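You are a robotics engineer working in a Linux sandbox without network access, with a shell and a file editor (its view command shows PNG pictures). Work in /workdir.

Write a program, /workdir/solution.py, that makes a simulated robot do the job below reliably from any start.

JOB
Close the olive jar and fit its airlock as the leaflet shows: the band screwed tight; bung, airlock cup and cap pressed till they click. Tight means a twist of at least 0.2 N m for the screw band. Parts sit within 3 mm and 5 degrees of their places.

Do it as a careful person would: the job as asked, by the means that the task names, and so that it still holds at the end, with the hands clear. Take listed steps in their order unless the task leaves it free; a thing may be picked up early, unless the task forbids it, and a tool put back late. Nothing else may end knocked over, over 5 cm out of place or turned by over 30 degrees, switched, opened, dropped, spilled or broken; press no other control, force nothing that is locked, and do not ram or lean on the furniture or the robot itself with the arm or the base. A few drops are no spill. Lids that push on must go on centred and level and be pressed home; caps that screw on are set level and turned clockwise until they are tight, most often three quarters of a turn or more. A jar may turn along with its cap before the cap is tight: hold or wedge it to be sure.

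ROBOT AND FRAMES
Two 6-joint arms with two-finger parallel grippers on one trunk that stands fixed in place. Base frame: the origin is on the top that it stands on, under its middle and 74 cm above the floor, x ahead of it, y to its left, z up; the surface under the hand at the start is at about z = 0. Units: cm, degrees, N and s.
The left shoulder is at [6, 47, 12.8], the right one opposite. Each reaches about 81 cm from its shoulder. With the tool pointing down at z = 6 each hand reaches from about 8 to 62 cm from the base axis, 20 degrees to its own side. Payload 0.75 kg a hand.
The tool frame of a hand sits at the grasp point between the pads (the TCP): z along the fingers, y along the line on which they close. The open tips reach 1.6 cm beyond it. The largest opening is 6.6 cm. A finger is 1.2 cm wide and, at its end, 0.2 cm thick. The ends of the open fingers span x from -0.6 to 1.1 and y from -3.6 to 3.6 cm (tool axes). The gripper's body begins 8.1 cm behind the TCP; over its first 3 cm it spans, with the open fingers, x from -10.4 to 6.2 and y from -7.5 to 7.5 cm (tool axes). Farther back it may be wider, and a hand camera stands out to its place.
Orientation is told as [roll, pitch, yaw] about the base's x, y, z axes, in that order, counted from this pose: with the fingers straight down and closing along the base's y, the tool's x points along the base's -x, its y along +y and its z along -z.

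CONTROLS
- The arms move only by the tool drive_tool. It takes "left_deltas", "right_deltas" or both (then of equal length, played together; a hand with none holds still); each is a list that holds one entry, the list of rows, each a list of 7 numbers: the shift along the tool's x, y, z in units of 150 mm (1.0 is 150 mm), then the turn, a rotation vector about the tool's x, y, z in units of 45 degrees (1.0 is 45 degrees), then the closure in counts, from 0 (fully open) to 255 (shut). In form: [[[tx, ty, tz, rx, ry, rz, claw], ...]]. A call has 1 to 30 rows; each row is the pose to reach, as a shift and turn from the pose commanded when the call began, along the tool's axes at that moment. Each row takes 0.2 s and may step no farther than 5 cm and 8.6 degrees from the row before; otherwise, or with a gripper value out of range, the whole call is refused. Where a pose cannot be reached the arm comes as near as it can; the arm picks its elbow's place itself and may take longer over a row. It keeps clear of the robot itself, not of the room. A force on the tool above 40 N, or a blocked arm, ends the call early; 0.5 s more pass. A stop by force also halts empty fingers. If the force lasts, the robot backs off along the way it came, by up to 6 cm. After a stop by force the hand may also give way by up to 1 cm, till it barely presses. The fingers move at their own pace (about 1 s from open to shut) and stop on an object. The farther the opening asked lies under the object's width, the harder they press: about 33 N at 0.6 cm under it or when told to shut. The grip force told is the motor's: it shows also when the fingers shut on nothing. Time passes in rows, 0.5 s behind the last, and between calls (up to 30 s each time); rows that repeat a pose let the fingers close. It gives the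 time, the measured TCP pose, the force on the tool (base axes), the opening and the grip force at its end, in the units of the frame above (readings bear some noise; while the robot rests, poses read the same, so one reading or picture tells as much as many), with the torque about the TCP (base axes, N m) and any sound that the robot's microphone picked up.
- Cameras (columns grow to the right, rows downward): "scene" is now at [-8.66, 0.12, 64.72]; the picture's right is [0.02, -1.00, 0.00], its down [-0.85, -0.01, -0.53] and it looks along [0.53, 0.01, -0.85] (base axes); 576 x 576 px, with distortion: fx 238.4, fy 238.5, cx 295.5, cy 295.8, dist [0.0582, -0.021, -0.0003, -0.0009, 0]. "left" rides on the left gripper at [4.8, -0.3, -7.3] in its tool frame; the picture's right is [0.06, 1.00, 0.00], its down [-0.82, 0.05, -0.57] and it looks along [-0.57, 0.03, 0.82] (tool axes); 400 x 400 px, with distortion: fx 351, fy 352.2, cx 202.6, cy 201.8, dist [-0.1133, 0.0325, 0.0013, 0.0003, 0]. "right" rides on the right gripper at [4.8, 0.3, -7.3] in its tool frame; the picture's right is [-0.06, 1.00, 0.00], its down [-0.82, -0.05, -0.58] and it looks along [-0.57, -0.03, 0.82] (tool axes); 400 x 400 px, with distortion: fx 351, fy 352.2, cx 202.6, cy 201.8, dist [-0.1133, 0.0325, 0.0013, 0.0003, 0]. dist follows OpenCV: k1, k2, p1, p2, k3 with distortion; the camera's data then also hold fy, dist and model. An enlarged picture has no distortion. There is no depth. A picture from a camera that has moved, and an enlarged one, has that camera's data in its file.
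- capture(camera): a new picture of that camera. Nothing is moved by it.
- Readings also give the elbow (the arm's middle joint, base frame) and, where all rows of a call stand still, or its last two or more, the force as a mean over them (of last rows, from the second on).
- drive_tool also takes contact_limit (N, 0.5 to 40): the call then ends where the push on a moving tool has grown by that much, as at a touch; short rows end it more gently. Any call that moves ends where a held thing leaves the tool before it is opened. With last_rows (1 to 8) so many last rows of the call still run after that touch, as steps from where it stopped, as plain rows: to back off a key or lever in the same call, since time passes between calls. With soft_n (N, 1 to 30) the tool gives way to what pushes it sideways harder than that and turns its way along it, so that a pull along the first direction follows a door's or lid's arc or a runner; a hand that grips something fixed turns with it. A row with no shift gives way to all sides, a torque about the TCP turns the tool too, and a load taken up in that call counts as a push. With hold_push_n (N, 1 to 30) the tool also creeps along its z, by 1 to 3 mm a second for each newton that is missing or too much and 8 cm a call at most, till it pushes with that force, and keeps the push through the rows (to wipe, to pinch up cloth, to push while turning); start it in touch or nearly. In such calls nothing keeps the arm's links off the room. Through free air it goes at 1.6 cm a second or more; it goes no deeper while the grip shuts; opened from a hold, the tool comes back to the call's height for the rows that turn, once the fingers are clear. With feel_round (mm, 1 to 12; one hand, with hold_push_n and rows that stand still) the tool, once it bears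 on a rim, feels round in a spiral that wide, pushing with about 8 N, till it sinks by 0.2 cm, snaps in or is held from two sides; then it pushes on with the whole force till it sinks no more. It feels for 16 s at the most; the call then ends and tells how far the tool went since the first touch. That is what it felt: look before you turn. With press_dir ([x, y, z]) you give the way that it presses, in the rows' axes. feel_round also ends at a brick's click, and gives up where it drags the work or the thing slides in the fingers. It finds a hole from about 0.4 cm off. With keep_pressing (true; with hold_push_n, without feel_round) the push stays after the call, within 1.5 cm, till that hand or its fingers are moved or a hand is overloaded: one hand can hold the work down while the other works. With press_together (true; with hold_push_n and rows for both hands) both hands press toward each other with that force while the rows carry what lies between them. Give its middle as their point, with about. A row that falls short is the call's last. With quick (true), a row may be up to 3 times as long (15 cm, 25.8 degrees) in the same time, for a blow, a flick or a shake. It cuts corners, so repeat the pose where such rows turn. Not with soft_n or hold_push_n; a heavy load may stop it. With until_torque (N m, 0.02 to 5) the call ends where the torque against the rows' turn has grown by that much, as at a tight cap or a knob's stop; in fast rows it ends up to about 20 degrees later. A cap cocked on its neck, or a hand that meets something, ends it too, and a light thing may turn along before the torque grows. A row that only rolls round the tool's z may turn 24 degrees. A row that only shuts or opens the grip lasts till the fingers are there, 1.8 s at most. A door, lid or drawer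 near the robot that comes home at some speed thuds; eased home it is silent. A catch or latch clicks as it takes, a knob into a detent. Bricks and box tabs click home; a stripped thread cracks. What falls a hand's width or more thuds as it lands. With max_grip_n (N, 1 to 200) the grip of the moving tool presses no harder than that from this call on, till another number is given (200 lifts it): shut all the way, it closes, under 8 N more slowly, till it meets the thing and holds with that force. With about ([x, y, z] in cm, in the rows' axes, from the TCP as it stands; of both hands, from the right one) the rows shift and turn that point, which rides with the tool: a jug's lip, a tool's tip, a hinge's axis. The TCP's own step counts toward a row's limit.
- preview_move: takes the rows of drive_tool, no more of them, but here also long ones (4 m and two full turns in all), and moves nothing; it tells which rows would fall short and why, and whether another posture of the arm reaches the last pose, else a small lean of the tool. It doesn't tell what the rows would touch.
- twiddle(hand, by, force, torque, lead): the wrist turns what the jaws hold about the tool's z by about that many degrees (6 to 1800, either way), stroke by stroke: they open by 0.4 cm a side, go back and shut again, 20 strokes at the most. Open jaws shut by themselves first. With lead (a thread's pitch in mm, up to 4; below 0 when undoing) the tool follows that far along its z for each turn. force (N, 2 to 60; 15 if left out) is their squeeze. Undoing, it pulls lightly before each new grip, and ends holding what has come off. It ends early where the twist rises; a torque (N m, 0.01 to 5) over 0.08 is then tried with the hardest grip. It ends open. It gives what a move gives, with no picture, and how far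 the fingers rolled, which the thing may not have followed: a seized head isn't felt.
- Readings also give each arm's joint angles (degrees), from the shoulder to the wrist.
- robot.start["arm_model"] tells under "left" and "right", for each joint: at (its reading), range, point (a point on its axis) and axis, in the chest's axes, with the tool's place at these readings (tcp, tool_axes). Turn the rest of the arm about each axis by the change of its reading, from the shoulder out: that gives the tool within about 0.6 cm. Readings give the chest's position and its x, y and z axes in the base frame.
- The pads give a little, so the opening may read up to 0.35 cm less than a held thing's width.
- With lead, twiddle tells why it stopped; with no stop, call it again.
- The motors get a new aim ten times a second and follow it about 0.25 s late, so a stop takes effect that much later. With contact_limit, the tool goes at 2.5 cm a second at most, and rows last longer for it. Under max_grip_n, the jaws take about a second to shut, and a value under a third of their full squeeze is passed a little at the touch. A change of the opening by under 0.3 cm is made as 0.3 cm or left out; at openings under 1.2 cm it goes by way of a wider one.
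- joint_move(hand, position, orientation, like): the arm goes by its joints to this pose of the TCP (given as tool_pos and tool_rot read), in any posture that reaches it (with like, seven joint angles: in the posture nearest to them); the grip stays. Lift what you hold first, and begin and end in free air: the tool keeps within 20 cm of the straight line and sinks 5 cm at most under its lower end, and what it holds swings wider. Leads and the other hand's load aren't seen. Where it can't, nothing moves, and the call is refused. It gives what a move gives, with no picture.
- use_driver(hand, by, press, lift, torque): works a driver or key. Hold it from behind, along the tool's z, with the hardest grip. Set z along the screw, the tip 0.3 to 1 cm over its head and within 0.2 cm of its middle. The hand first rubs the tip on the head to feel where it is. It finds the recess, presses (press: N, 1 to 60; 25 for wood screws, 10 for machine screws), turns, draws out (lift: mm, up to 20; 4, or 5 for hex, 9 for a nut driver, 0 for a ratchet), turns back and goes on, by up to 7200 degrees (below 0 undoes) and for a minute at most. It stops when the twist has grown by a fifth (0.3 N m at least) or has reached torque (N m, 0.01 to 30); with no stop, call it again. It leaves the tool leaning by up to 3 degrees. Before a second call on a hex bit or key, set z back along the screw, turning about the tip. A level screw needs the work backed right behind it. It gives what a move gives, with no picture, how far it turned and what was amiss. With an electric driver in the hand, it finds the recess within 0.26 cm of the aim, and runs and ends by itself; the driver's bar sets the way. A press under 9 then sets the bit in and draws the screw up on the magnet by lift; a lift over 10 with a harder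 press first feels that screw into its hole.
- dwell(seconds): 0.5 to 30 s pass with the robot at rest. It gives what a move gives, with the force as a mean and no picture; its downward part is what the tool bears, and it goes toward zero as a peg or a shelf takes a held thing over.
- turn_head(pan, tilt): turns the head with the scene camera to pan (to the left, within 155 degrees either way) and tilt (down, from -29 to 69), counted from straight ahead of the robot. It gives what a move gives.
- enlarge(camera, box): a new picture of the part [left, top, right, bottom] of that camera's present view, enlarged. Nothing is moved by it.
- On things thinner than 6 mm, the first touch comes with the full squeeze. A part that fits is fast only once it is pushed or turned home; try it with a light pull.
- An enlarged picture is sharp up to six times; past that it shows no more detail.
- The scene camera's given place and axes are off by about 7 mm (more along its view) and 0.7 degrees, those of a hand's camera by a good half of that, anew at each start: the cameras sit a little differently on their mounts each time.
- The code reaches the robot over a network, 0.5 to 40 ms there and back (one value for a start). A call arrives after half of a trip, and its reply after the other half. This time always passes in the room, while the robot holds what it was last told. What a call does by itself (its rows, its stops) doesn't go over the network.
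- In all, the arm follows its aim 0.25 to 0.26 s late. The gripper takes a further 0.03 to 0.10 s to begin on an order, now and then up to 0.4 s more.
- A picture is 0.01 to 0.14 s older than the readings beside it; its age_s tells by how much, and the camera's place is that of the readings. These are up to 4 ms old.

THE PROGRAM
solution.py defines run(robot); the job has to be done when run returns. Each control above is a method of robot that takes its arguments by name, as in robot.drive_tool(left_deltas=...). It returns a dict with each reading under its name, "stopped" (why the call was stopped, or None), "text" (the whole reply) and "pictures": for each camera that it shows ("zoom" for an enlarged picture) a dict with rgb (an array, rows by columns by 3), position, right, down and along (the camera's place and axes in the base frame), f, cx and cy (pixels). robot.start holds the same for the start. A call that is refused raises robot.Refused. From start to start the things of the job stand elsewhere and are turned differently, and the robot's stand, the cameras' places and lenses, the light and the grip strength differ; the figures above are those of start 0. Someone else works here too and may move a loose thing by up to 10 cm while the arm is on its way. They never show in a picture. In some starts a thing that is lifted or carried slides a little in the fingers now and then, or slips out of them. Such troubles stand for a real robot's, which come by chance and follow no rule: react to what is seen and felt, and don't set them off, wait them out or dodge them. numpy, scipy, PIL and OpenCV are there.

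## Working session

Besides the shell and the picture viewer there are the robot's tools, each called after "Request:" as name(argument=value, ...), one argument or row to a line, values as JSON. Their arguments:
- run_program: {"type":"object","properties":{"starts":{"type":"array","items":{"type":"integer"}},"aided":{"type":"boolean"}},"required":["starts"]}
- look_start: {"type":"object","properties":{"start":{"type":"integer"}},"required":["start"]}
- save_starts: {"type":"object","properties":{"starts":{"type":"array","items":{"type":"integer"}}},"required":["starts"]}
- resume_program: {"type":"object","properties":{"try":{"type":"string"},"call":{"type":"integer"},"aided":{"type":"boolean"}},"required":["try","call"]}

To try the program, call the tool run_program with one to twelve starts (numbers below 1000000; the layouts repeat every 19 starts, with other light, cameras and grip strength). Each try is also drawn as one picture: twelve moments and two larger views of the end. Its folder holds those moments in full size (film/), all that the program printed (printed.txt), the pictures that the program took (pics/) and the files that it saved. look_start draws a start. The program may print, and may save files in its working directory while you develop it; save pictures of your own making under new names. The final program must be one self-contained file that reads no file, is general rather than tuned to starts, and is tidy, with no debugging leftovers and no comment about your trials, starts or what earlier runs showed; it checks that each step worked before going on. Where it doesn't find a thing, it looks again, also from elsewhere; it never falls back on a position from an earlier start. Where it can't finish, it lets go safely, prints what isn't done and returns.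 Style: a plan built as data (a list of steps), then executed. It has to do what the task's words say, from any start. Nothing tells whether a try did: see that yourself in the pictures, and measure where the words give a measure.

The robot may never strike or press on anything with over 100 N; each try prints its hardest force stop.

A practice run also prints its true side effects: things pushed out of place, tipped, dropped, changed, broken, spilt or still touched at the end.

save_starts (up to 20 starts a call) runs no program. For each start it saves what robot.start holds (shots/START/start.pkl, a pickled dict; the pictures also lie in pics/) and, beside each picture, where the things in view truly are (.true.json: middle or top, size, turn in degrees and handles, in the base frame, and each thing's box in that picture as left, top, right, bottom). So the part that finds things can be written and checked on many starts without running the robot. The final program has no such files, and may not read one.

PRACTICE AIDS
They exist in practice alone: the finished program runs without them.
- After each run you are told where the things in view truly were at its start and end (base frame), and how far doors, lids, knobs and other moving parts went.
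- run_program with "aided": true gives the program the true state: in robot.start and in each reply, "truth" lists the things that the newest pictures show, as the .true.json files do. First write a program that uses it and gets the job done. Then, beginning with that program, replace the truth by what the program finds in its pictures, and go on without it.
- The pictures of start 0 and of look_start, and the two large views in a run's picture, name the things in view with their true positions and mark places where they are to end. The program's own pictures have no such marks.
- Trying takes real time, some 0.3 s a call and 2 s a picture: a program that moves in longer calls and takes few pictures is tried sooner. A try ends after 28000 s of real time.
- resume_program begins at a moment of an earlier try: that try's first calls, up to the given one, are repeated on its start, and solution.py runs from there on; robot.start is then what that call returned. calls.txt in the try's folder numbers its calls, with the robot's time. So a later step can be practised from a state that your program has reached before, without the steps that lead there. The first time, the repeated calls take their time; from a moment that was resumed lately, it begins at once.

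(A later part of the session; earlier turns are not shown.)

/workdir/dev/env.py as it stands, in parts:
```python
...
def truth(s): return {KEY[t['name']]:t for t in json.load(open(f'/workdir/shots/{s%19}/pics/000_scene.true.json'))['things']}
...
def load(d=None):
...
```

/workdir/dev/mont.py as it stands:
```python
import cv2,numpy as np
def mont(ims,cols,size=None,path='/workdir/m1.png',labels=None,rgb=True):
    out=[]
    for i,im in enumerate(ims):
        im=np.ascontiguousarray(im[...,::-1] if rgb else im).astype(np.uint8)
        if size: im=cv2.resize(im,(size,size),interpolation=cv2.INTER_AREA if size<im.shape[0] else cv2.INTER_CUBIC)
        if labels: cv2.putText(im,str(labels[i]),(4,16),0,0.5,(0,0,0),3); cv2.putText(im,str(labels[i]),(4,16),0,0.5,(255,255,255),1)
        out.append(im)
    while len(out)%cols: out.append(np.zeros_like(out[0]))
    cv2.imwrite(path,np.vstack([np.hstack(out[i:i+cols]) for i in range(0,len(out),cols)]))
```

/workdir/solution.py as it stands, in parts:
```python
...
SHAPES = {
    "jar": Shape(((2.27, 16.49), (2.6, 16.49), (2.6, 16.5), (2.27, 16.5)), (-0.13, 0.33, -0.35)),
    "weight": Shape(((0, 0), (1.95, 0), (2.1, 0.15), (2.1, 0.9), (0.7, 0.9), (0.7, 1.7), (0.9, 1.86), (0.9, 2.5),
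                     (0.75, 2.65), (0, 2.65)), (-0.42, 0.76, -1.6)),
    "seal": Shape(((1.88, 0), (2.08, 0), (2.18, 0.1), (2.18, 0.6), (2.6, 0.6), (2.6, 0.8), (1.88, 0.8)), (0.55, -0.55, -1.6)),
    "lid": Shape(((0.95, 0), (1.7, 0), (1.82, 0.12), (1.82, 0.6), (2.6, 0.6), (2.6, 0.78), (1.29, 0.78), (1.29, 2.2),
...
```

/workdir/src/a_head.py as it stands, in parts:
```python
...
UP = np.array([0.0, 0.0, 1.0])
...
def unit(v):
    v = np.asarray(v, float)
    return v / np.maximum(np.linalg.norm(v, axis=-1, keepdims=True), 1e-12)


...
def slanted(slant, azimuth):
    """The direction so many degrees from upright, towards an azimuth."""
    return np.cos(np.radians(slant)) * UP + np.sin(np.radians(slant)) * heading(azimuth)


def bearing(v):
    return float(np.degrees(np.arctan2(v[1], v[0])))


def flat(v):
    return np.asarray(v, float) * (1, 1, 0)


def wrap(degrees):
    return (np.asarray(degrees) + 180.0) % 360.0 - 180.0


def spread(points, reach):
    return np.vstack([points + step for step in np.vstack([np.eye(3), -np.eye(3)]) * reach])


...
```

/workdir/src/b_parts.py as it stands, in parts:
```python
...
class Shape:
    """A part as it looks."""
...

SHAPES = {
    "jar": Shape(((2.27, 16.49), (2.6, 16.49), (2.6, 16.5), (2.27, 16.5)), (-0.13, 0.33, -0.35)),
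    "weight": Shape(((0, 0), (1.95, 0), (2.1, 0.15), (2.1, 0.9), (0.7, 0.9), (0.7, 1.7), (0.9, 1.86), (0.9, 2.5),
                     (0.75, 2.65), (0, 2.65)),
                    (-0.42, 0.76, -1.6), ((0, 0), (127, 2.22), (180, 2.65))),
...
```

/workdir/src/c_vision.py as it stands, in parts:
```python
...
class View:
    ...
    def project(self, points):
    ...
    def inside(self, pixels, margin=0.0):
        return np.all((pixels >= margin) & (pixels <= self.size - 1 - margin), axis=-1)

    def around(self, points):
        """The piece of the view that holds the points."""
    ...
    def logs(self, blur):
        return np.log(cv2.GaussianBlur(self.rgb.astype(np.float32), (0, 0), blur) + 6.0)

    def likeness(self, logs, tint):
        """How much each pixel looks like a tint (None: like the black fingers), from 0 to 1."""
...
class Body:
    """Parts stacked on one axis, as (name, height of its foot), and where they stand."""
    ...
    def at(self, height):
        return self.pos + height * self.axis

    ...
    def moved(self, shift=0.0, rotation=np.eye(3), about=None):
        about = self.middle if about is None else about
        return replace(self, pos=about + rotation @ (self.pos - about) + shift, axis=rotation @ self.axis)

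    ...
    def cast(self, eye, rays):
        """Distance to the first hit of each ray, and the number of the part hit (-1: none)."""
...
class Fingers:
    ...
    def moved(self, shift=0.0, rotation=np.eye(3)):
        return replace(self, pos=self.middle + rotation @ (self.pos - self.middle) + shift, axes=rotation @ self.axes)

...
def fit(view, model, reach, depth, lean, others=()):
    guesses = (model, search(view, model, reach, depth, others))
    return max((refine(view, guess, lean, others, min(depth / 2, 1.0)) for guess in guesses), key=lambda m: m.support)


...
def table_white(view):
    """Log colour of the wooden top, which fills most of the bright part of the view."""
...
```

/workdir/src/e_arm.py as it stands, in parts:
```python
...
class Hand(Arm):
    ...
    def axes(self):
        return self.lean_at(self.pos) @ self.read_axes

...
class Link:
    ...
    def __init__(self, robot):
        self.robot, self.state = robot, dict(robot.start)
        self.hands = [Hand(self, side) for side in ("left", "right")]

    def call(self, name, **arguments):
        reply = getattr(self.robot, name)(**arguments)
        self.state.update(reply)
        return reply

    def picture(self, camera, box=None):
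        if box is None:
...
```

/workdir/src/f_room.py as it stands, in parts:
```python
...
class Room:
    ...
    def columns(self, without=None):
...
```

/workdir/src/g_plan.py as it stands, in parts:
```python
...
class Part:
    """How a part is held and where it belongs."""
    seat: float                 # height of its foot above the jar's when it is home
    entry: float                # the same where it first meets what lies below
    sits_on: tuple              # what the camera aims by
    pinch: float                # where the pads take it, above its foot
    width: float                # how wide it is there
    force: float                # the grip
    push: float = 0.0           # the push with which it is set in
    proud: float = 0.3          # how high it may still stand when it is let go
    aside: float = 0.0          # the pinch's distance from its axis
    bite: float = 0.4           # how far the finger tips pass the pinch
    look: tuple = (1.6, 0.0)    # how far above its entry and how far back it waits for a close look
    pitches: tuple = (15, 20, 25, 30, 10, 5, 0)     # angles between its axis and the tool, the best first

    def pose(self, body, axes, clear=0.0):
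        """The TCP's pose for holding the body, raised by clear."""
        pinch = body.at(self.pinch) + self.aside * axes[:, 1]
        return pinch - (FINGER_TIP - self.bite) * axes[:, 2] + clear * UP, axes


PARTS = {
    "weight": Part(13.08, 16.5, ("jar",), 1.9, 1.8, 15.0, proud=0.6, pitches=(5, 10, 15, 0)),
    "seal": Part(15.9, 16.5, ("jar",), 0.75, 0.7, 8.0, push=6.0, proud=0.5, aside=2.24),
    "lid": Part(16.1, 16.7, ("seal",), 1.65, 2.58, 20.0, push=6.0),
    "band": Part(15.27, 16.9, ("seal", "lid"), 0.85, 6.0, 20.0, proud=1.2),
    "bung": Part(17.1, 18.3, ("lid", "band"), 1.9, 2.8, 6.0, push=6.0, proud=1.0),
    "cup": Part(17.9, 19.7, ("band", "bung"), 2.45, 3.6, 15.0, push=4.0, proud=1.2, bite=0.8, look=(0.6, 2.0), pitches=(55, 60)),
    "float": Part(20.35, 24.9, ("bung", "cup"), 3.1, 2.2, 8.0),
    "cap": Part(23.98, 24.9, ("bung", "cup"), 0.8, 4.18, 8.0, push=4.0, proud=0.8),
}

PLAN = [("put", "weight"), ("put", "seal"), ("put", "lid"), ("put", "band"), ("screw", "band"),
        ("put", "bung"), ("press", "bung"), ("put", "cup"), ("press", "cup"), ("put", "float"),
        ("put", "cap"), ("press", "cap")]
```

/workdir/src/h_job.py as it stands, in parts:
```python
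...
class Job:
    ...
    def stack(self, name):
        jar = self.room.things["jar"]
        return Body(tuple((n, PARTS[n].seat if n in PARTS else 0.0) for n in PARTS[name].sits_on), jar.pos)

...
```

```bash
cd /workdir; cat > src/d_chart.py <<'EOF'


# ---------------------------------------------------------------- finding things on the table

CELL = 0.25
TABLE = np.stack(np.meshgrid(np.arange(-14, 68, CELL), np.arange(-66, 66, CELL), 0.0, indexing="ij"), -1)[:, :, 0]
JAR_RADIUS = 5.75
LEAFLET_WIDTH, LEAFLET_DEPTH, LEAFLET_HEIGHT = 42.0, 19.5, 27.0


def reshaped(mask, operation, radius):
    kernel = cv2.getStructuringElement(cv2.MORPH_ELLIPSE, (2 * int(radius / CELL) + 1,) * 2)
    return cv2.morphologyEx(mask.astype(np.uint8), operation, kernel) > 0


def patches(mask, least, most=np.inf):
    """The connected patches of a mask whose area lies in that range, the largest first."""
    labels = cv2.connectedComponents(mask.astype(np.uint8))[1]
    areas = np.bincount(labels.ravel()) * CELL ** 2
    return [labels == k for k in np.argsort(-areas) if k and least < areas[k] < most]


class Chart:
    """The table top as one view shows it; bulk is what is neither wood nor small enough to be a part."""

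    def __init__(self, view):
        self.view = view
        pixels = view.project(TABLE).astype(np.float32)
        self.seen = view.inside(pixels, 2) & ((TABLE - view.eye) @ view.axes[:, 2] > 5.0)
        self.logs = cv2.remap(view.logs(1.0), pixels, None, cv2.INTER_LINEAR)
        self.red, self.blue = np.moveaxis(self.logs[..., ::2] - self.logs[..., 1:2] - view.white[:2], -1, 0)
        self.light = self.logs[..., 0] - view.white[2]
        wood = self.seen & (np.abs(self.red) < 0.16) & (np.abs(self.blue) < 0.18) & (self.light > -0.5)
        self.wood = np.any(patches(reshaped(wood, cv2.MORPH_OPEN, 0.5), 60.0) + [np.zeros_like(wood)], axis=0)
        self.bulk = reshaped(~self.wood, cv2.MORPH_OPEN, 4.0)

    def lifted(self, point, height):
        """Where the view's ray to a point has that height."""
        eye = self.view.eye
        return eye + (point - eye) * (height - eye[2]) / (point[2] - eye[2])

    def resting(self, name, rest, azimuth, point):
        """The part resting on the table with its middle in the direction of a point."""
        body = Body(((name, 0.0),), rest[1] * UP, slanted(rest[0], azimuth))
        return body.moved(self.lifted(point, body.middle[2]) - body.middle)

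    def identify(self, name, patch):
        """The attitude and place in which the part explains a patch best; its support tells how well."""
        point, near = TABLE[patch].mean(0), reshaped(patch, cv2.MORPH_DILATE, 3.0) & self.seen
        view = self.view.around(spread(self.lifted(point, 1.5)[None], 7.5))

        def overlap(body):
            covered = body.cast(view.eye, unit(TABLE[near] - view.eye))[1] >= 0
            return (covered & patch[near]).sum() / (covered | patch[near]).sum()

        found = []
        for rest in SHAPES[name].rests:
            lying, usual = bool(rest[0] % 180), rest == SHAPES[name].rests[0]
            guesses = [self.resting(name, rest, azimuth, point) for azimuth in range(0, 360, 30 if lying else 360)]
            for guess in sorted(guesses, key=overlap)[-4:]:
                if overlap(guess) > 0.3:
                    body = fit(view, guess, 1.2, 0.5, 10.0 if lying else 1.0)
                    merit = (body.support + overlap(body)) / 2 - (0.0 if usual else 0.06)
                    found.append(replace(self.resting(name, rest, bearing(body.axis), body.middle), support=merit))
            if any(body.support > 0.85 for body in found):
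                break
        return max(found, key=lambda body: body.support, default=None)

    def parts(self, names, jar):
        """All that may be one of the named parts, leaving out what is on the jar."""
        free = ~self.bulk
        for height in np.arange(14.0, 25.0):
            middle = self.lifted(jar.at(height), 0.0)
            free &= np.linalg.norm(TABLE - middle, axis=2) > 2.6 * self.view.eye[2] / (self.view.eye[2] - height)
        found = []
        for name in names:
            like = (self.view.likeness(self.logs, SHAPES[name].tint) > 0.5) & free
            found += [self.identify(name, patch) for patch in patches(reshaped(like, cv2.MORPH_CLOSE, 0.5), 3.0, 60.0)[:3]]
        return [body for body in found if body and body.support > 0.55]

    def jar(self):
        """The jar, told by the dark olives; the nearest of them lie at its foot."""
        olives = self.seen & (self.light < -0.55) & (self.light > -1.9) & (np.abs(self.blue) < 0.25) & (np.abs(self.red + 0.13) < 0.17)
        for patch in patches(reshaped(reshaped(olives, cv2.MORPH_CLOSE, 1.0), cv2.MORPH_OPEN, 3.0), 70.0, 400.0):
            if self.seen[reshaped(patch, cv2.MORPH_DILATE, 2.0)].all():
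                offsets = flat(TABLE[patch] - self.view.eye)
                way = unit(offsets.mean(0))
                return Body((("jar", 0.0),), flat(self.view.eye) + way * ((offsets @ way).min() + JAR_RADIUS - 0.5))
        return None

    def holder(self):
        """The wooden block, told by its dark hole, as a column."""
        for patch in patches(self.seen & (self.light < -0.6), 0.3, 3.0):
            ring = reshaped(patch, cv2.MORPH_DILATE, 1.75) & ~reshaped(patch, cv2.MORPH_DILATE, 0.75)
            if self.wood[ring].mean() > 0.85 and np.median(self.red[ring]) > 0.03:
                return [(*self.lifted(TABLE[patch].mean(0), 2.2)[:2], 4.6, 2.2)]
        return []

    def leaflet(self):
        """The tent of white card behind its front edge, as columns."""
        paper = self.bulk & self.seen & (self.blue > 0.12) & (self.light > -0.35)
        for patch in patches(reshaped(reshaped(paper, cv2.MORPH_CLOSE, 2.0), cv2.MORPH_OPEN, 3.0), 100.0)[:1]:
            hull = cv2.approxPolyDP(cv2.convexHull(np.float32(TABLE[patch][:, :2])), 1.0, True)[:, 0]
            corners = np.column_stack([hull, np.zeros(len(hull))])
            sides = np.roll(corners, -1, 0) - corners
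            front = np.argmax((np.cross(UP, sides) * unit(flat(corners - self.view.eye))).sum(1))
            middle, along = corners[front] + sides[front] / 2, unit(sides[front])
            half = max(LEAFLET_WIDTH - np.linalg.norm(sides[front]) / 2 - 3.0, LEAFLET_WIDTH / 2)
            return [(*(middle + a * along + share * LEAFLET_DEPTH * np.cross(UP, along))[:2], 1.5,
                     LEAFLET_HEIGHT * min(1.15 - abs(2 * share - 1), 1.0))
                    for a in np.linspace(-half, half, 20) for share in np.linspace(0.05, 0.95, 7)]
        return []


def sorted_out(candidates):
    """The best candidate for each part, no two of them in one place."""
    things = {}
    for body in sorted(candidates, key=lambda body: -body.support):
        if all(np.linalg.norm(body.middle - other.middle) > 2.5 for other in things.values()):
            things.setdefault(body.parts[0][0], body)
    return things
EOF
cat > dev/t15.py <<'EOF'
from env import *
import multiprocessing as mp
def one(d):
    s=int(d.split('start')[1]); T=truth(s); out=[]
    S=load(d); v0=[x['view'] for x in S if x['tag']=='scene'][0]; w=table_white(v0); t0=time.process_time()
    best={}; J=Body((('jar',0.),),flat(T['jar']['centre'])); C=[]
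    for k,x in enumerate([x for x in S if x['tag'] in('scene','tile')][:4]):
        v=x['view']; v.white=w
        c=Chart(v); j=c.jar()
        if j: out.append(f"jar{k} {(j.pos-T['jar']['centre'])[:2]}")
        if x['tag']=='scene':
            L=np.array(c.leaflet()); out.append(f"L {L[:,:2].mean(0)-T['leaflet']['centre'][:2] if 'leaflet' in T else L[:,:2].mean(0)}" if len(L) else 'NO LEAFLET'); continue
        H=c.holder()
        if H: out.append(f"H{k} {np.linalg.norm(np.array(H[0][:2])-T['holder']['centre'][:2]):.1f}")
        for b in c.parts(PARTS,J):
            n=b.parts[0][0]; C.append(b)
            e=np.linalg.norm(b.middle-T[n]['centre']) if n in T else -1; bad=e>2.2 or abs(b.slant-SHAPES[n].rests[0][0])>1 or (n=='cup' and abs(wrap(bearing(b.axis)-T[n]['yaw']+90))>8)
            best.setdefault(n,[]).append(f"{b.support:.2f}"+(f"!!e{e:.1f} sl{b.slant:.0f}" if bad else ''))
    return f"{s} {time.process_time()-t0:.0f}s "+' '.join(out)+'\n     '+' '.join(f"{n}[{','.join(best.get(n,['MISSING']))}]" for n in PARTS)
if __name__=='__main__':
    with mp.Pool(2) as p:
        for r in p.imap(one,sorted(sum([glob.glob(f'/workdir/runs/{a}_*') for a in sys.argv[1:]],[]))): print(r)
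EOF
cd dev; time OMP_NUM_THREADS=1 python3 t15.py 021
```

```text
0 12s jar0 [-27.92  47.09] L [-0.66  2.09] jar2 [2.72 0.06] H2 0.9
     weight[0.88,0.57!!e9.5 sl127,0.93] seal[0.95] lid[0.97,0.56!!e29.4 sl133] band[0.93] bung[0.98] cup[0.59!!e27.2 sl90,0.61!!e10.6 sl90,0.73,0.56!!e11.4 sl0] float[0.98,0.98] cap[0.99]
1 11s jar0 [-20.39  39.58] L [-0.98  1.67] jar1 [ 0.73 -0.03] H2 1.4
     weight[0.93] seal[0.96] lid[0.97] band[0.94] bung[0.99,0.99] cup[0.91] float[0.95] cap[0.70,0.70]
10 13s jar0 [-10.08  49.79] L [0.84 1.65] jar2 [ 4.9  -0.24] H2 0.6
     weight[0.91] seal[0.96] lid[0.96] band[0.94] bung[0.96] cup[0.87] float[0.94] cap[0.97]
11 11s jar0 [-18.28  51.19] L [66.12 20.44] jar2 [ 5.63 -1.52] H2 1.3
     weight[0.91] seal[0.94] lid[0.98] band[MISSING] bung[0.97] cup[0.57!!e31.7 sl90,0.90] float[0.93] cap[0.95]
2 13s jar0 [-21.83  49.32] L [-0.28  1.09] jar2 [ 4.1  -1.14] H2 0.8
     weight[0.87] seal[0.97] lid[0.95,0.90] band[0.96] bung[0.96] cup[0.92,0.62!!e20.4 sl90] float[0.96] cap[0.94]
3 11s jar0 [-19.36  46.12] L [0.05 1.87] jar1 [3.48 0.35] H2 0.4
     weight[0.91,0.63!!e39.2 sl127] seal[0.93] lid[0.95,0.57!!e23.9 sl133] band[0.95] bung[0.98] cup[0.96] float[0.98,0.89] cap[0.98]
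4 10s jar0 [-17.13 -52.18] L [1.29 2.31] jar1 [4.91 2.98] H2 0.8
     weight[0.94] seal[0.94] lid[0.65] band[0.94] bung[0.98] cup[0.91] float[0.95] cap[0.95]
5 11s jar0 [-6.73 38.51] L [1.63 0.5 ] jar1 [5.39 0.98] H2 0.8
     weight[0.92] seal[0.95] lid[0.98] band[0.95] bung[0.98] cup[0.58!!e40.8 sl90,0.80] float[0.99] cap[0.97]
6 13s jar0 [-14.26  42.44] L [0.95 0.95] jar1 [5.21 0.68] H2 0.2
     weight[0.94] seal[0.95] lid[0.98] band[0.95] bung[0.96] cup[0.57!!e33.7 sl90,0.88] float[0.98] cap[0.97,0.96]
7 10s jar0 [-31.27  40.64] L [0.25 2.19] jar1 [-1.08 -0.38] H2 0.6
     weight[0.85] seal[0.94] lid[0.93] band[0.93] bung[0.98] cup[0.55!!e39.9 sl90,0.82] float[0.90] cap[0.96,0.95]
8 13s jar0 [-20.7   50.25] L [67.99 19.5 ] H1 87.4 jar2 [ 3.83 -1.22] H2 0.4
     weight[0.91,0.60!!e34.7 sl0,0.91] seal[0.91,0.91] lid[0.97,0.67!!e48.7 sl0,0.62!!e47.7 sl133] band[0.96] bung[0.99] cup[0.71!!e1.7 sl90,0.66!!e1.8 sl90,0.57!!e36.0 sl0] float[0.99] cap[0.98]
9 11s jar0 [-0.54  1.17] L [0.15 4.07] jar1 [-0.53  0.91] H2 1.4
     weight[0.90] seal[0.89] lid[0.98] band[0.94] bung[0.98] cup[0.83] float[0.94,0.58!!e1.5 sl90] cap[0.97]
real	1m11.010s
user	2m18.057s
sys	0m0.574s
```

```bash
cd /workdir/dev; cat > t17.py <<'EOF'
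from env import *
ims=[]
for s,k in ((0,2),(1,1),(11,2),(4,1),(5,1),(7,1),(9,1),(8,2)):
    S=[x for x in load(f'/workdir/runs/021_start{s}') if x['tag'] in('scene','tile')]; v=S[k]['view']; v.white=table_white(S[0]['view']); c=Chart(v)
    olives = c.seen & (c.light < -0.55) & (c.light > -1.9) & (np.abs(c.blue) < 0.25) & (np.abs(c.red + 0.13) < 0.17)
    im=np.clip(np.exp(c.logs)-6,0,255).astype(np.uint8); J=np.array(truth(s)['jar']['centre'])
    i,j=int((J[0]+5+14)/CELL),int((J[1]+66)/CELL); a=im[i-56:i+56,j-56:j+56][::-1,::-1].copy(); m=olives[i-56:i+56,j-56:j+56][::-1,::-1]
    b=a.copy(); b[m]=b[m]*.6+np.array([100,0,0]); 
    for x in (a,b): cv2.circle(x,(56,56+20),23,(0,255,255),1)
    ims+=[a,b]
    ii=i-20
    print(s,'light',c.light[ii-20:ii+44:6,j],'\n  red',c.red[ii-20:ii+44:6,j],'\n  blue',c.blue[ii-20:ii+44:6,j]) if s in(11,9) else 0
mont(ims,8,200)
EOF
python3 t17.py
```

```text
11 light [-0.25 -0.55 -0.03  0.1  -0.78 -0.85 -0.54 -0.66 -0.79 -0.9  -0.76] 
  red [ 0.02 -0.04 -0.09 -0.11 -0.05 -0.12 -0.13 -0.15 -0.15 -0.11 -0.1 ] 
  blue [ 0.02  0.11  0.18  0.2   0.14 -0.1   0.14 -0.14 -0.19  0.    0.08]
9 light [-0.7  -0.77 -0.7  -0.79 -0.77 -0.78 -0.6  -0.89 -0.87 -0.87 -0.76] 
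  red [-0.06 -0.1  -0.11 -0.1  -0.15 -0.12 -0.14 -0.12 -0.18 -0.16 -0.16] 
  blue [ 0.04 -0.   -0.05  0.03 -0.06 -0.17  0.18  0.01 -0.23 -0.04 -0.04]
```

View /workdir/m1.png

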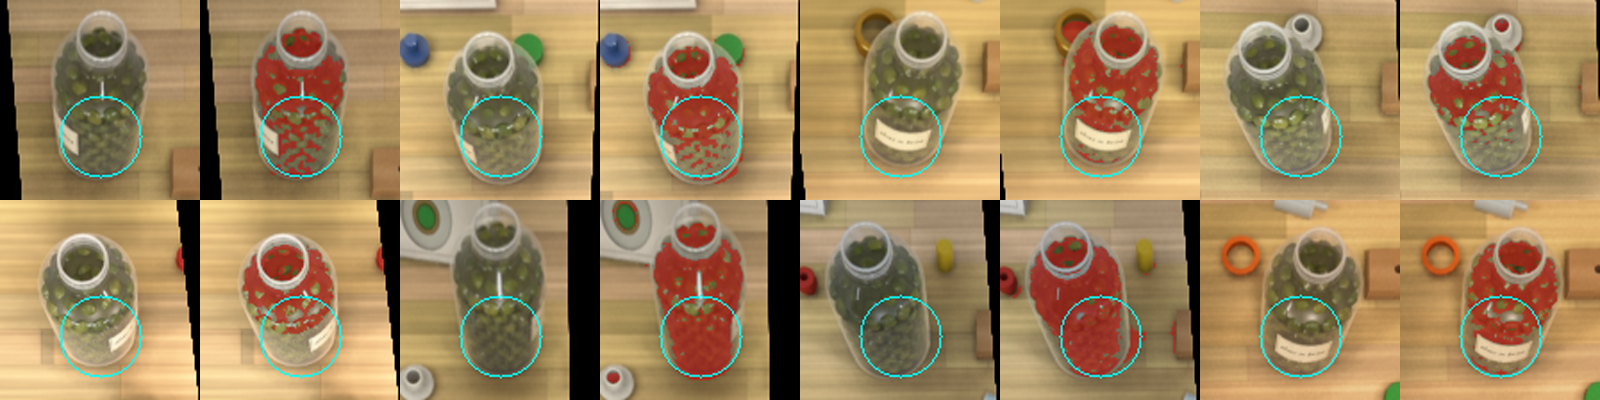

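```bash
cd /workdir; python3 - <<'EOF'
import re
p='src/d_chart.py'; s=open(p).read()
a=s.index('    def jar(self):'); b=s.index('    def holder(self):')
s=s[:a]+'''    def jars(self):
        """All that may be the jar: patches of dark olives, with the outline of its glass round them."""
        olives = self.seen & (self.light < -0.55) & (np.abs(self.blue) < 0.25) & (np.abs(self.red + 0.13) < 0.17)
        found = []
        for patch in patches(reshaped(reshaped(olives, cv2.MORPH_CLOSE, 1.0), cv2.MORPH_OPEN, 3.0), 50.0, 400.0):
            if self.seen[reshaped(patch, cv2.MORPH_DILATE, 2.0)].all() and np.median(self.red[patch]) < -0.05:
                guess = Body((("glass", 0.0),), flat(self.lifted(TABLE[patch].mean(0), 9.0)))
                glass = fit(self.view.around(spread(guess.hull(), 5.0)), guess, 3.5, 0.3, 0.1)
                found.append(Body((("jar", 0.0),), flat(self.lifted(glass.at(16.5), 16.5)), support=glass.support))
        return found

'''+s[b:]
s=s.replace('JAR_RADIUS = 5.75\n','')
open(p,'w').write(s)
p='src/b_parts.py'; s=open(p).read()
s=s.replace('''SHAPES = {
''','''SHAPES = {
    "glass": Shape(((0, 0), (5.3, 0), (5.75, 0.5), (5.75, 11.3), (4.9, 12.9), (2.6, 14.2), (2.6, 16.5), (0, 16.5)),
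                   (-0.13, 0.1, -1.6)),
''')
open(p,'w').write(s)
EOF
cd dev; cat > t17.py <<'EOF'
from env import *
for s in range(12):
    S=[x for x in load(f'/workdir/runs/021_start{s}') if x['tag'] in('scene','tile')]; w=table_white(S[0]['view']); o=[]
    for x in S:
        v=x['view']; v.white=w; t0=time.time(); c=Chart(v)
        o.append(str([f"{(j.pos-truth(s)['jar']['centre'])[:2]} {j.support:.2f}" for j in c.jars()]))
    print(s,*o,f'{time.time()-t0:.1f}s')
EOF
python3 t17.py
```

```text
0 ['[-30.34  42.03] 0.47', '[-0.61  0.19] 0.93', '[-28.06 -40.54] 0.41'] [] ['[-0.97  0.13] 0.88'] 0.3s
1 ['[-21.86  35.87] 0.27', '[-24.71 -47.52] 0.42', '[-1.27 -0.28] 0.88'] ['[-1.42 -0.27] 0.88'] [] 0.0s
2 ['[-25.09  45.76] 0.42', '[-0.56 -0.1 ] 0.86'] [] ['[-0.78 -0.46] 0.79'] 0.3s
3 ['[-21.76  40.65] 0.34', '[-21.97 -44.48] 0.27', '[-0.33  0.25] 0.96'] ['[-0.55  0.16] 0.91'] [] 0.0s
4 ['[-17.92 -52.  ] 0.46', '[-17.65  31.78] 0.40'] ['[0.08 1.  ] 0.83'] [] 0.0s
5 ['[0.96 0.31] 0.96'] ['[0.92 0.25] 0.89'] [] 0.0s
6 ['[-15.84  38.64] 0.32'] ['[0.09 0.03] 0.74'] [] 0.0s
7 ['[-35.81  36.35] 0.39', '[-32.7  -45.46] 0.28', '[-2.15 -0.97] 0.52', '[ 0.07 -0.23] 0.59'] ['[-0.57 -0.18] 0.41'] [] 0.0s
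8 [] [] ['[-0.54 -0.18] 0.87'] 0.4s
9 ['[-0.28  1.31] 0.82', '[-25.84  34.88] 0.33'] ['[-0.63  1.2 ] 0.80'] [] 0.0s
10 ['[-13.27  45.66] 0.32', '[-10.83 -36.79] 0.39', '[0.06 0.38] 0.83'] [] ['[-0.01  0.3 ] 0.75'] 0.3s
11 ['[-22.33  47.75] 0.34'] [] ['[ 0.8  -0.74] 0.77'] 0.3s
```

```bash
cd /workdir; python3 - <<'EOF'
p='src/d_chart.py'; s=open(p).read()
s=s.replace('''    def parts(self, names, jar):
        """All that may be one of the named parts, leaving out what is on the jar."""
        free = ~self.bulk
        for height in np.arange(14.0, 25.0):
''','''    def parts(self, names, jar, top):
        """All that may be one of the named parts, leaving out the jar's neck and what is on it up to a height."""
        free = ~self.bulk
        for height in np.linspace(14.5, top, 10):
''').replace("body.support > 0.55]","body.support > 0.68]")
open(p,'w').write(s)

p='src/g_plan.py'; s=open(p).read()
s=s.replace('''    proud: float = 0.3          # how high it may still stand when it is let go
''','''    short: float = -0.1         # how far above its seat the hand stops
    proud: float = 0.3          # how high it may still stand when it is let go
    play: float = 0.5           # how far off the axis it may be then
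    release: float = 1.0        # how far the fingers open to let it go
    tips: float = 0.0           # the opening with which the finger tips press on its top
''')
a=s.index('PARTS = {'); 
s=s[:a]+'''PARTS = {
    "weight": Part(13.08, 16.5, ("jar",), 1.9, 1.8, 15.0, proud=0.6, play=0.2, release=0.6, pitches=(5, 10, 15, 0)),
    "seal": Part(15.9, 16.5, ("jar",), 0.75, 0.7, 8.0, push=6.0, proud=0.7, release=0.8, tips=4.2, aside=2.24),
    "lid": Part(16.1, 16.7, ("seal",), 1.65, 2.58, 20.0, push=6.0),
    "band": Part(15.27, 16.9, ("seal", "lid"), 0.85, 6.0, 20.0, short=0.4, proud=1.2),
    "bung": Part(17.1, 18.3, ("lid", "band"), 1.9, 2.8, 6.0, push=6.0, proud=1.0, tips=1.7),
    "cup": Part(17.9, 19.7, ("band", "bung"), 2.45, 3.6, 15.0, push=4.0, proud=1.2, release=1.5, tips=3.15,
                bite=0.8, look=(0.6, 2.0), pitches=(55, 60)),
    "float": Part(20.35, 24.9, ("bung", "cup"), 3.1, 2.2, 8.0, short=1.9, proud=2.6, play=0.15, release=0.4),
    "cap": Part(23.98, 24.9, ("bung", "cup"), 0.8, 4.18, 8.0, push=4.0, proud=0.8, tips=2.5),
}

PLAN = [("put", "weight"), ("put", "seal"), ("flatten", "seal"), ("put", "lid"), ("put", "band"), ("screw", "band"),
        ("put", "bung"), ("click", "bung"), ("put", "cup"), ("click", "cup"), ("put", "float"),
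        ("put", "cap"), ("click", "cap")]
'''
open(p,'w').write(s)

p='src/e_arm.py'; s=open(p).read()
s=s.replace('''        self.robot, self.state = robot, dict(robot.start)
''','''        self.robot, self.state, self.clicks = robot, dict(robot.start), 0
''').replace('''        self.state.update(reply)
        return reply
''','''        self.state.update(reply)
        self.clicks += any(text.startswith("heard") and "snap" in text for text in reply["text"].splitlines())
        return reply
''')
open(p,'w').write(s)
EOF
grep -h "heard" runs/0*/log.txt | head; grep -h STOP runs/0*/log.txt | cut -d']' -f2 | sort | uniq -c; grep -n -i -E "turn |twiddl|JAR|band " runs/013_start8/log.txt | cut -c1-220 | sed -n 1,70p
```

```text
[111 186] TEXT heard: thud
[194 387] TEXT heard: snap
[55 477] TEXT heard: snap
[113 566] TEXT heard: snap
      1  F [0.3, -0.4, -1.3
      1  STOP stopped in row 10 (right hand): the force on the tool changed by as much as was asked; the commanded pose now lies on the row's line, as far along as the tool got
      1  STOP stopped in row 14 (right hand): the force on the tool passed its limit at 40 N (the readings are from after the stop); the commanded pose is now the measured one
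      1  STOP stopped in row 18 (right hand): the force on the tool changed by as much as was asked; the commanded pose now lies on the row's line, as far along as the tool got
      1  STOP stopped in row 5 (left hand): the held thing left the tool; the commanded pose is now the measured one
      1  STOP stopped in row 7 (left hand): the force on the tool changed by as much as was asked; the commanded pose now lies on the row's line, as far along as the tool got
      1  STOP stopped in row 7 (right hand): the force on the tool changed by as much as was asked; the commanded pose now lies on the row's line, as far along as the tool got
      2  STOP stopped in row 8 (right hand): the force on the tool changed by as much as was asked; the commanded pose now lies on the row's line, as far along as the tool got
      1  STOP the arm has no room for the strokes
      1  STOP the twist at the wrist rose to the torque asked for
1:[2 2]    TRUE JAR [27.6, -8.0, 8.3, -98.0, 0]
2:[2 2]   fit#0 fingers moved [ 0.21 -0.28 -0.62] turn  at [28.48 42.69 31.14] sup 0.97  
3:[4 4]   fit#1 fingers moved [-0.66  0.08 -0.1 ] turn  at [ 27.52 -42.78  31.76] sup 1.00  
6:[7 13]   fit#2 weight moved [ 0.65  0.41 -0.6 ] turn [-0.87 -5.36  0.  ] at [13.68  2.99 -0.59] sup 0.92 fill 0.93 
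7:[9 15]   fit#3 weight moved [0.02 0.08 0.12] turn [0.06 0.13 0.  ] at [12.69  3.23 -0.44] sup 0.92 fill 0.92 
8:[11 18]   fit#4 weight moved [-0.03 -0.02 -0.03] turn [-0.02  0.02 -0.  ] at [12.67  3.21 -0.47] sup 0.92 fill 0.92 
9:[15 22]   fit#5 weight moved [-0.06 -0.06  0.29] turn [ 0.23  0.49 -0.02] at [12.51  2.57  2.22] sup 0.81 fill 0.87 
13:[17 28]   fit#6 weight moved [ 0.   -0.04  0.  ] turn [-0.16 -0.08  0.  ] at [27.43 -8.27 22.98] sup 0.94 fill 0.81 
14:[17 28]   fit#7 jar moved [ 0.43  0.57 -0.05] turn [ 0. -0.  0.] at [28.03 -7.43 -0.05] sup 0.79 fill 0.98 rel [-0.6  -0.84  0.  ]
16:[20 32]   fit#8 weight moved [-0.01  0.02 -0.03] turn [0.08 0.   0.  ] at [27.95 -7.39 18.07] sup 0.96 fill 0.90 
17:[20 32]   fit#9 jar moved [ 0.03  0.03 -0.05] turn [-0. -0.  0.] at [28.06 -7.4  -0.11] sup 0.82 fill 0.98 rel [-0.11  0.01  0.  ]
22:[25 40]   fit#10 weight moved [ 0.01 -0.01  0.04] turn [-0.44 -0.07 -0.  ] at [28.06 -7.38 12.96] sup 0.62 fill 0.71 
25:[28 43]    TRUE weight [ 0.   0.  14.4] tilt 0; JAR [27.5, -8.0, 8.3, -98.0, 0]
26:[28 43]   fit#11 weight moved [-0.01  0.01  0.14] turn [-0.3  -0.03  0.  ] at [28.05 -7.4  13.11] sup 0.84 fill 0.95 
30:[31 53]   fit#12 seal moved [ 0.12 -0.41  0.24] turn [-1.   -0.89  0.  ] at [38.73 -0.32  0.24] sup 0.95 fill 0.95 
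31:[33 55]   fit#13 seal moved [ 0.06 -0.04  0.04] turn [ 0.12 -0.12 -0.  ] at [38.66 -0.22  0.29] sup 0.97 fill 0.85 
32:[37 60]   fit#14 seal moved [0.05 0.05 0.32] turn [-0.54 -0.5   0.  ] at [38.27  0.23  2.64] sup 0.95 fill 0.78 
36:[39 64]   fit#15 seal moved [-0.02  0.01  0.02] turn [-0.04 -0.04 -0.  ] at [27.48 -6.12 22.66] sup 0.95 fill 0.90 
37:[39 64]   fit#16 jar moved [-0.7  -0.95  0.45] turn [-0.  0.  0.] at [27.35 -8.36  0.34] sup 0.87 fill 0.98 rel [0.13 2.23 0.  ]
39:[42 69]   fit#17 seal moved [-0.    0.02 -0.01] turn [ 0.01 -0.02 -0.  ] at [27.45 -8.31 18.46] sup 0.94 fill 0.90 
40:[42 69]   fit#18 jar moved [ 0.14 -0.06 -0.12] turn [-0.  0.  0.] at [27.49 -8.42  0.22] sup 0.86 fill 0.98 rel [-0.04  0.11  0.  ]
42:[44 71]   fit#19 seal moved [-0.03 -0.03 -0.03] turn [0.06 0.03 0.  ] at [27.35 -8.52 18.21] sup 0.94 fill 0.90 
43:[44 71]   fit#20 jar moved [-0.05 -0.04  0.01] turn [-0.  0.  0.] at [27.44 -8.46  0.24] sup 0.88 fill 0.97 rel [-0.09 -0.06  0.  ]
48:[49 79]   fit#21 seal moved [0.01 0.12 0.98] turn [-1.5   2.24  0.02] at [27.6  -8.42 16.53] sup 0.91 fill 0.84 
51:[54 85]   fit#22 seal moved [0.15 0.02 0.36] turn [-1.02  2.13  0.  ] at [27.58 -8.44 16.49] sup 0.99 fill 0.94 
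56:[60 96]   fit#23 seal moved [ 0.12 -0.01  0.03] turn [ 0.49  0.29 -0.  ] at [27.56 -8.46 16.17] sup 0.98 fill 0.94 
60:[63 105]   fit#24 lid moved [-0.69 -0.11 -0.17] turn [-0.97  0.66  0.  ] at [13.6  29.77 -0.17] sup 0.96 fill 0.98 
61:[65 107]   fit#25 lid moved [-0.01  0.03  0.04] turn [ 0.11 -0.23  0.  ] at [13.7  29.97 -0.13] sup 0.89 fill 0.98 
62:[69 112]   fit#26 lid moved [-0.03  0.01  0.17] turn [-0.18 -0.22 -0.  ] at [13.31 30.44  4.2 ] sup 0.86 fill 0.96 
66:[71 118]   fit#27 lid moved [-0.03  0.06  0.  ] turn [-0.22  0.01  0.  ] at [26.81 -6.81 22.37] sup 0.87 fill 0.99 
67:[71 118]   fit#28 seal moved [0.09 0.18 0.02] turn [ 0.8  -0.31  0.  ] at [27.62 -8.06  0.26] sup 0.95 fill 0.92 rel [-0.69  1.56  0.  ]
69:[74 122]   fit#29 lid moved [-0.01 -0.04 -0.01] turn [-0.13 -0.02 -0.  ] at [27.42 -8.47 18.55] sup 0.86 fill 0.99 
70:[74 122]   fit#30 seal moved [ 0.05 -0.03 -0.01] turn [ 0. -0.  0.] at [27.53 -8.43  0.27] sup 0.98 fill 0.91 rel [-0.12 -0.04  0.  ]
75:[78 128]   fit#31 lid moved [0.04 0.01 0.03] turn [-0.04 -0.08 -0.  ] at [27.57 -8.47 16.33] sup 0.80 fill 0.99 
78:[82 133]   fit#32 lid moved [-0.04 -0.05 -0.15] turn [ 0.54 -0.07  0.  ] at [27.49 -8.47 16.21] sup 0.90 fill 0.99 
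82:[84 138]   fit#33 band moved [ 0.1  -0.21  0.21] turn [ 0.52  0.13 -0.  ] at [38.5  15.29  0.21] sup 0.93 fill 0.94 
83:[86 140]   fit#34 band moved [0.03 0.1  0.01] turn [ 0.1   0.06 -0.  ] at [38.55 15.32  0.24] sup 0.96 fill 0.92 
84:[90 145]   fit#35 band moved [-0.01 -0.    0.22] turn [-0.99 -0.8   0.01] at [38.13 15.69  3.42] sup 0.99 fill 0.90 
87:[92 149]    TRUE band [-0.7  1.7 24.9] tilt 3 yaw -20.0
88:[92 149]   fit#36 band moved [ 0.   -0.03  0.  ] turn [-0.02  0.05 -0.  ] at [26.76 -6.99 24.35] sup 1.00 fill 0.90 
89:[92 149]   fit#37 seal+lid moved [-0.09 -0.16 -0.19] turn [ 0.13  0.07 -0.  ] at [27.42 -8.55  0.08] sup 0.87 fill 0.98 rel [-0.7   1.62  0.  ]
90:[95 154]    TRUE band [ 0.  -0.1 19.2] tilt 0 yaw -20.0
91:[95 154]   fit#38 band moved [ 0.01  0.03 -0.03] turn [-0.07 -0.07 -0.  ] at [27.51 -8.65 18.53] sup 1.00 fill 0.91 
92:[95 154]   fit#39 seal+lid moved [ 0.11  0.06 -0.05] turn [ 0.  0. -0.] at [27.57 -8.55  0.04] sup 0.94 fill 0.84 rel [-0.06 -0.09  0.  ]
93:[97 156]    TRUE band [ 0.1  0.  19.2] tilt 0 yaw -20.0
94:[97 156]   fit#40 band moved [-0.02 -0.01  0.04] turn [ 0.05  0.02 -0.  ] at [27.55 -8.56 18.56] sup 1.00 fill 0.91 
95:[97 156]   fit#41 seal+lid moved [-0.03 -0.04  0.08] turn [ 0. -0. -0.] at [27.54 -8.59  0.12] sup 0.97 fill 0.85 rel [0.01 0.03 0.  ]
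99:[101 162]    TRUE seal [ 0.1  0.  16.3] tilt 0; band [ 0.1 -0.1 16.9] tilt 3 yaw -21.0
100:[101 162]   fit#42 band moved [-0.02  0.06  0.05] turn [3.   1.25 0.  ] at [27.52 -8.57 16.27] sup 0.81 fill 0.70 
103:[105 166]    TRUE weight [ 0.   0.  14.4] tilt 0; band [ 0.   0.  16.8] tilt 0 yaw -21.0
104:[105 166]   fit#43 band moved [-0.07 -0.12  0.68] turn [-0.13  0.01  0.  ] at [27.47 -8.72 16.06] sup 0.82 fill 0.76 
105:[105 166] CHECK band [-0.07 -0.13  0.68] [-0.13  0.01  0.  ]
106:[108 176]   fit#44 band moved [ 0.49  1.24 -0.38] turn [-0.36  0.21  0.  ] at [28.03 -7.36 15.6 ] sup 0.81 fill 0.76 
107:[111 180]   fit#45 band moved [ 0.1  -0.04  0.  ] turn [-0.07 -0.08 -0.  ] at [28.16 -7.35 15.62] sup 0.83 fill 0.79 
108:[113 182]   fit#46 band moved [-0.05  0.    0.03] turn [ 0.03 -0.01 -0.  ] at [28.1  -7.34 15.65] sup 0.87 fill 0.79 
109:[119 194]   fit#47 band moved [-0.49 -0.59 -0.02] turn [ 0.61 -0.35 -0.  ] at [27.62 -7.92 15.63] sup 0.82 fill 0.49 
111:[124 202] turn 30 q6 -117.5 p [27.47 -7.75 17.55] F [2.1, 2.6, 7.0] [0.5, 1.67, 6.78] M [-0.13, -0.03, 0.06] w 5.71 32.7
112:[125 202]    TRUE lid [ 0.   0.1 17.2] tilt 0; band [ 0.   0.  16.8] tilt 0 yaw -50.0; JAR [27.5, -8.1, 8.3, -98.0, 0]
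113:[126 204] turn 60 q6 -87.6 p [27.47 -7.65 17.57] F [1.8, 1.1, 6.3] [0.5, 1.67, 6.78] M [0.13, -0.13, 0.13] w 5.71 32.2
114:[127 206] turn 90 q6 -57.2 p [27.55 -7.62 17.57] F [5.4, 5.5, 6.5] [0.5, 1.67, 6.78] M [0.31, -0.17, 0.06] w 5.71 32.5
115:[128 207] turn 120 q6 -27.0 p [27.7  -7.67 17.59] F [2.8, 1.1, 6.2] [0.5, 1.67, 6.78] M [0.4, 0.04, 0.09] w 5.71 32.3
116:[129 207]    TRUE weight [-0.1 -0.1 14.6] tilt 2; seal [-0.1 -0.1 16.4] tilt 2; lid [-0.1  0.  17.3] tilt 2; band [-0.1 -0.1 16.8] tilt 2 yaw -140.0; JAR [27.4, -8.3, 8.4, -99.0, 2]
117:[130 209] turn 150 q6 3.0 p [27.77 -7.8  17.62] F [3.2, -1.7, 6.3] [0.5, 1.67, 6.78] M [0.36, 0.07, 0.1] w 5.71 32.4
118:[131 210] turn 180 q6 32.9 p [28.   -8.02 17.56] F [3.6, -3.6, 5.5] [0.5, 1.67, 6.78] M [0.71, 0.14, 0.05] w 5.68 31.5
119:[132 212] turn 210 q6 63.0 p [28.04 -8.35 17.49] F [2.1, -9.9, 7.4] [0.5, 1.67, 6.78] M [0.66, -0.1, 0.11] w 5.68 32.3
120:[133 212]    TRUE weight [-0.1  0.2 14.6] tilt 2; seal [-0.1  0.3 16.4] tilt 2; lid [-0.1  0.4 17.3] tilt 2; band [-0.1  0.2 16.7] tilt 2 yaw 130.0; JAR [27.3, -8.9, 8.4, -110.0, 2]
121:[134 213] turn 240 q6 92.3 p [27.93 -8.48 17.46] F [0.5, -12.1, 7.1] [0.5, 1.67, 6.78] M [0.3, -0.3, 0.12] w 5.68 31.8
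122:[135 215] turn 270 q6 121.8 p [27.77 -8.49 17.4 ] F [-0.3, -6.2, 13.1] [0.5, 1.67, 6.78] M [-0.09, -0.31, 0.08] w 5.68 31.8
123:[136 216] turn 300 q6 151.1 p [27.35 -8.15 17.36] F [-0.9, -1.8, 17.8] [0.5, 1.67, 6.78] M [-0.39, -0.14, 0.07] w 5.68 31.6
124:[137 216]    TRUE weight [ 0.2  0.2 14.7] tilt 3; seal [ 0.4  0.4 16.5] tilt 3; lid [ 0.4  0.4 17.4] tilt 3; band [ 0.3  0.3 16.7] tilt 3 yaw 41.0; JAR [26.6, -8.3, 8.5, -123.0, 3]
```

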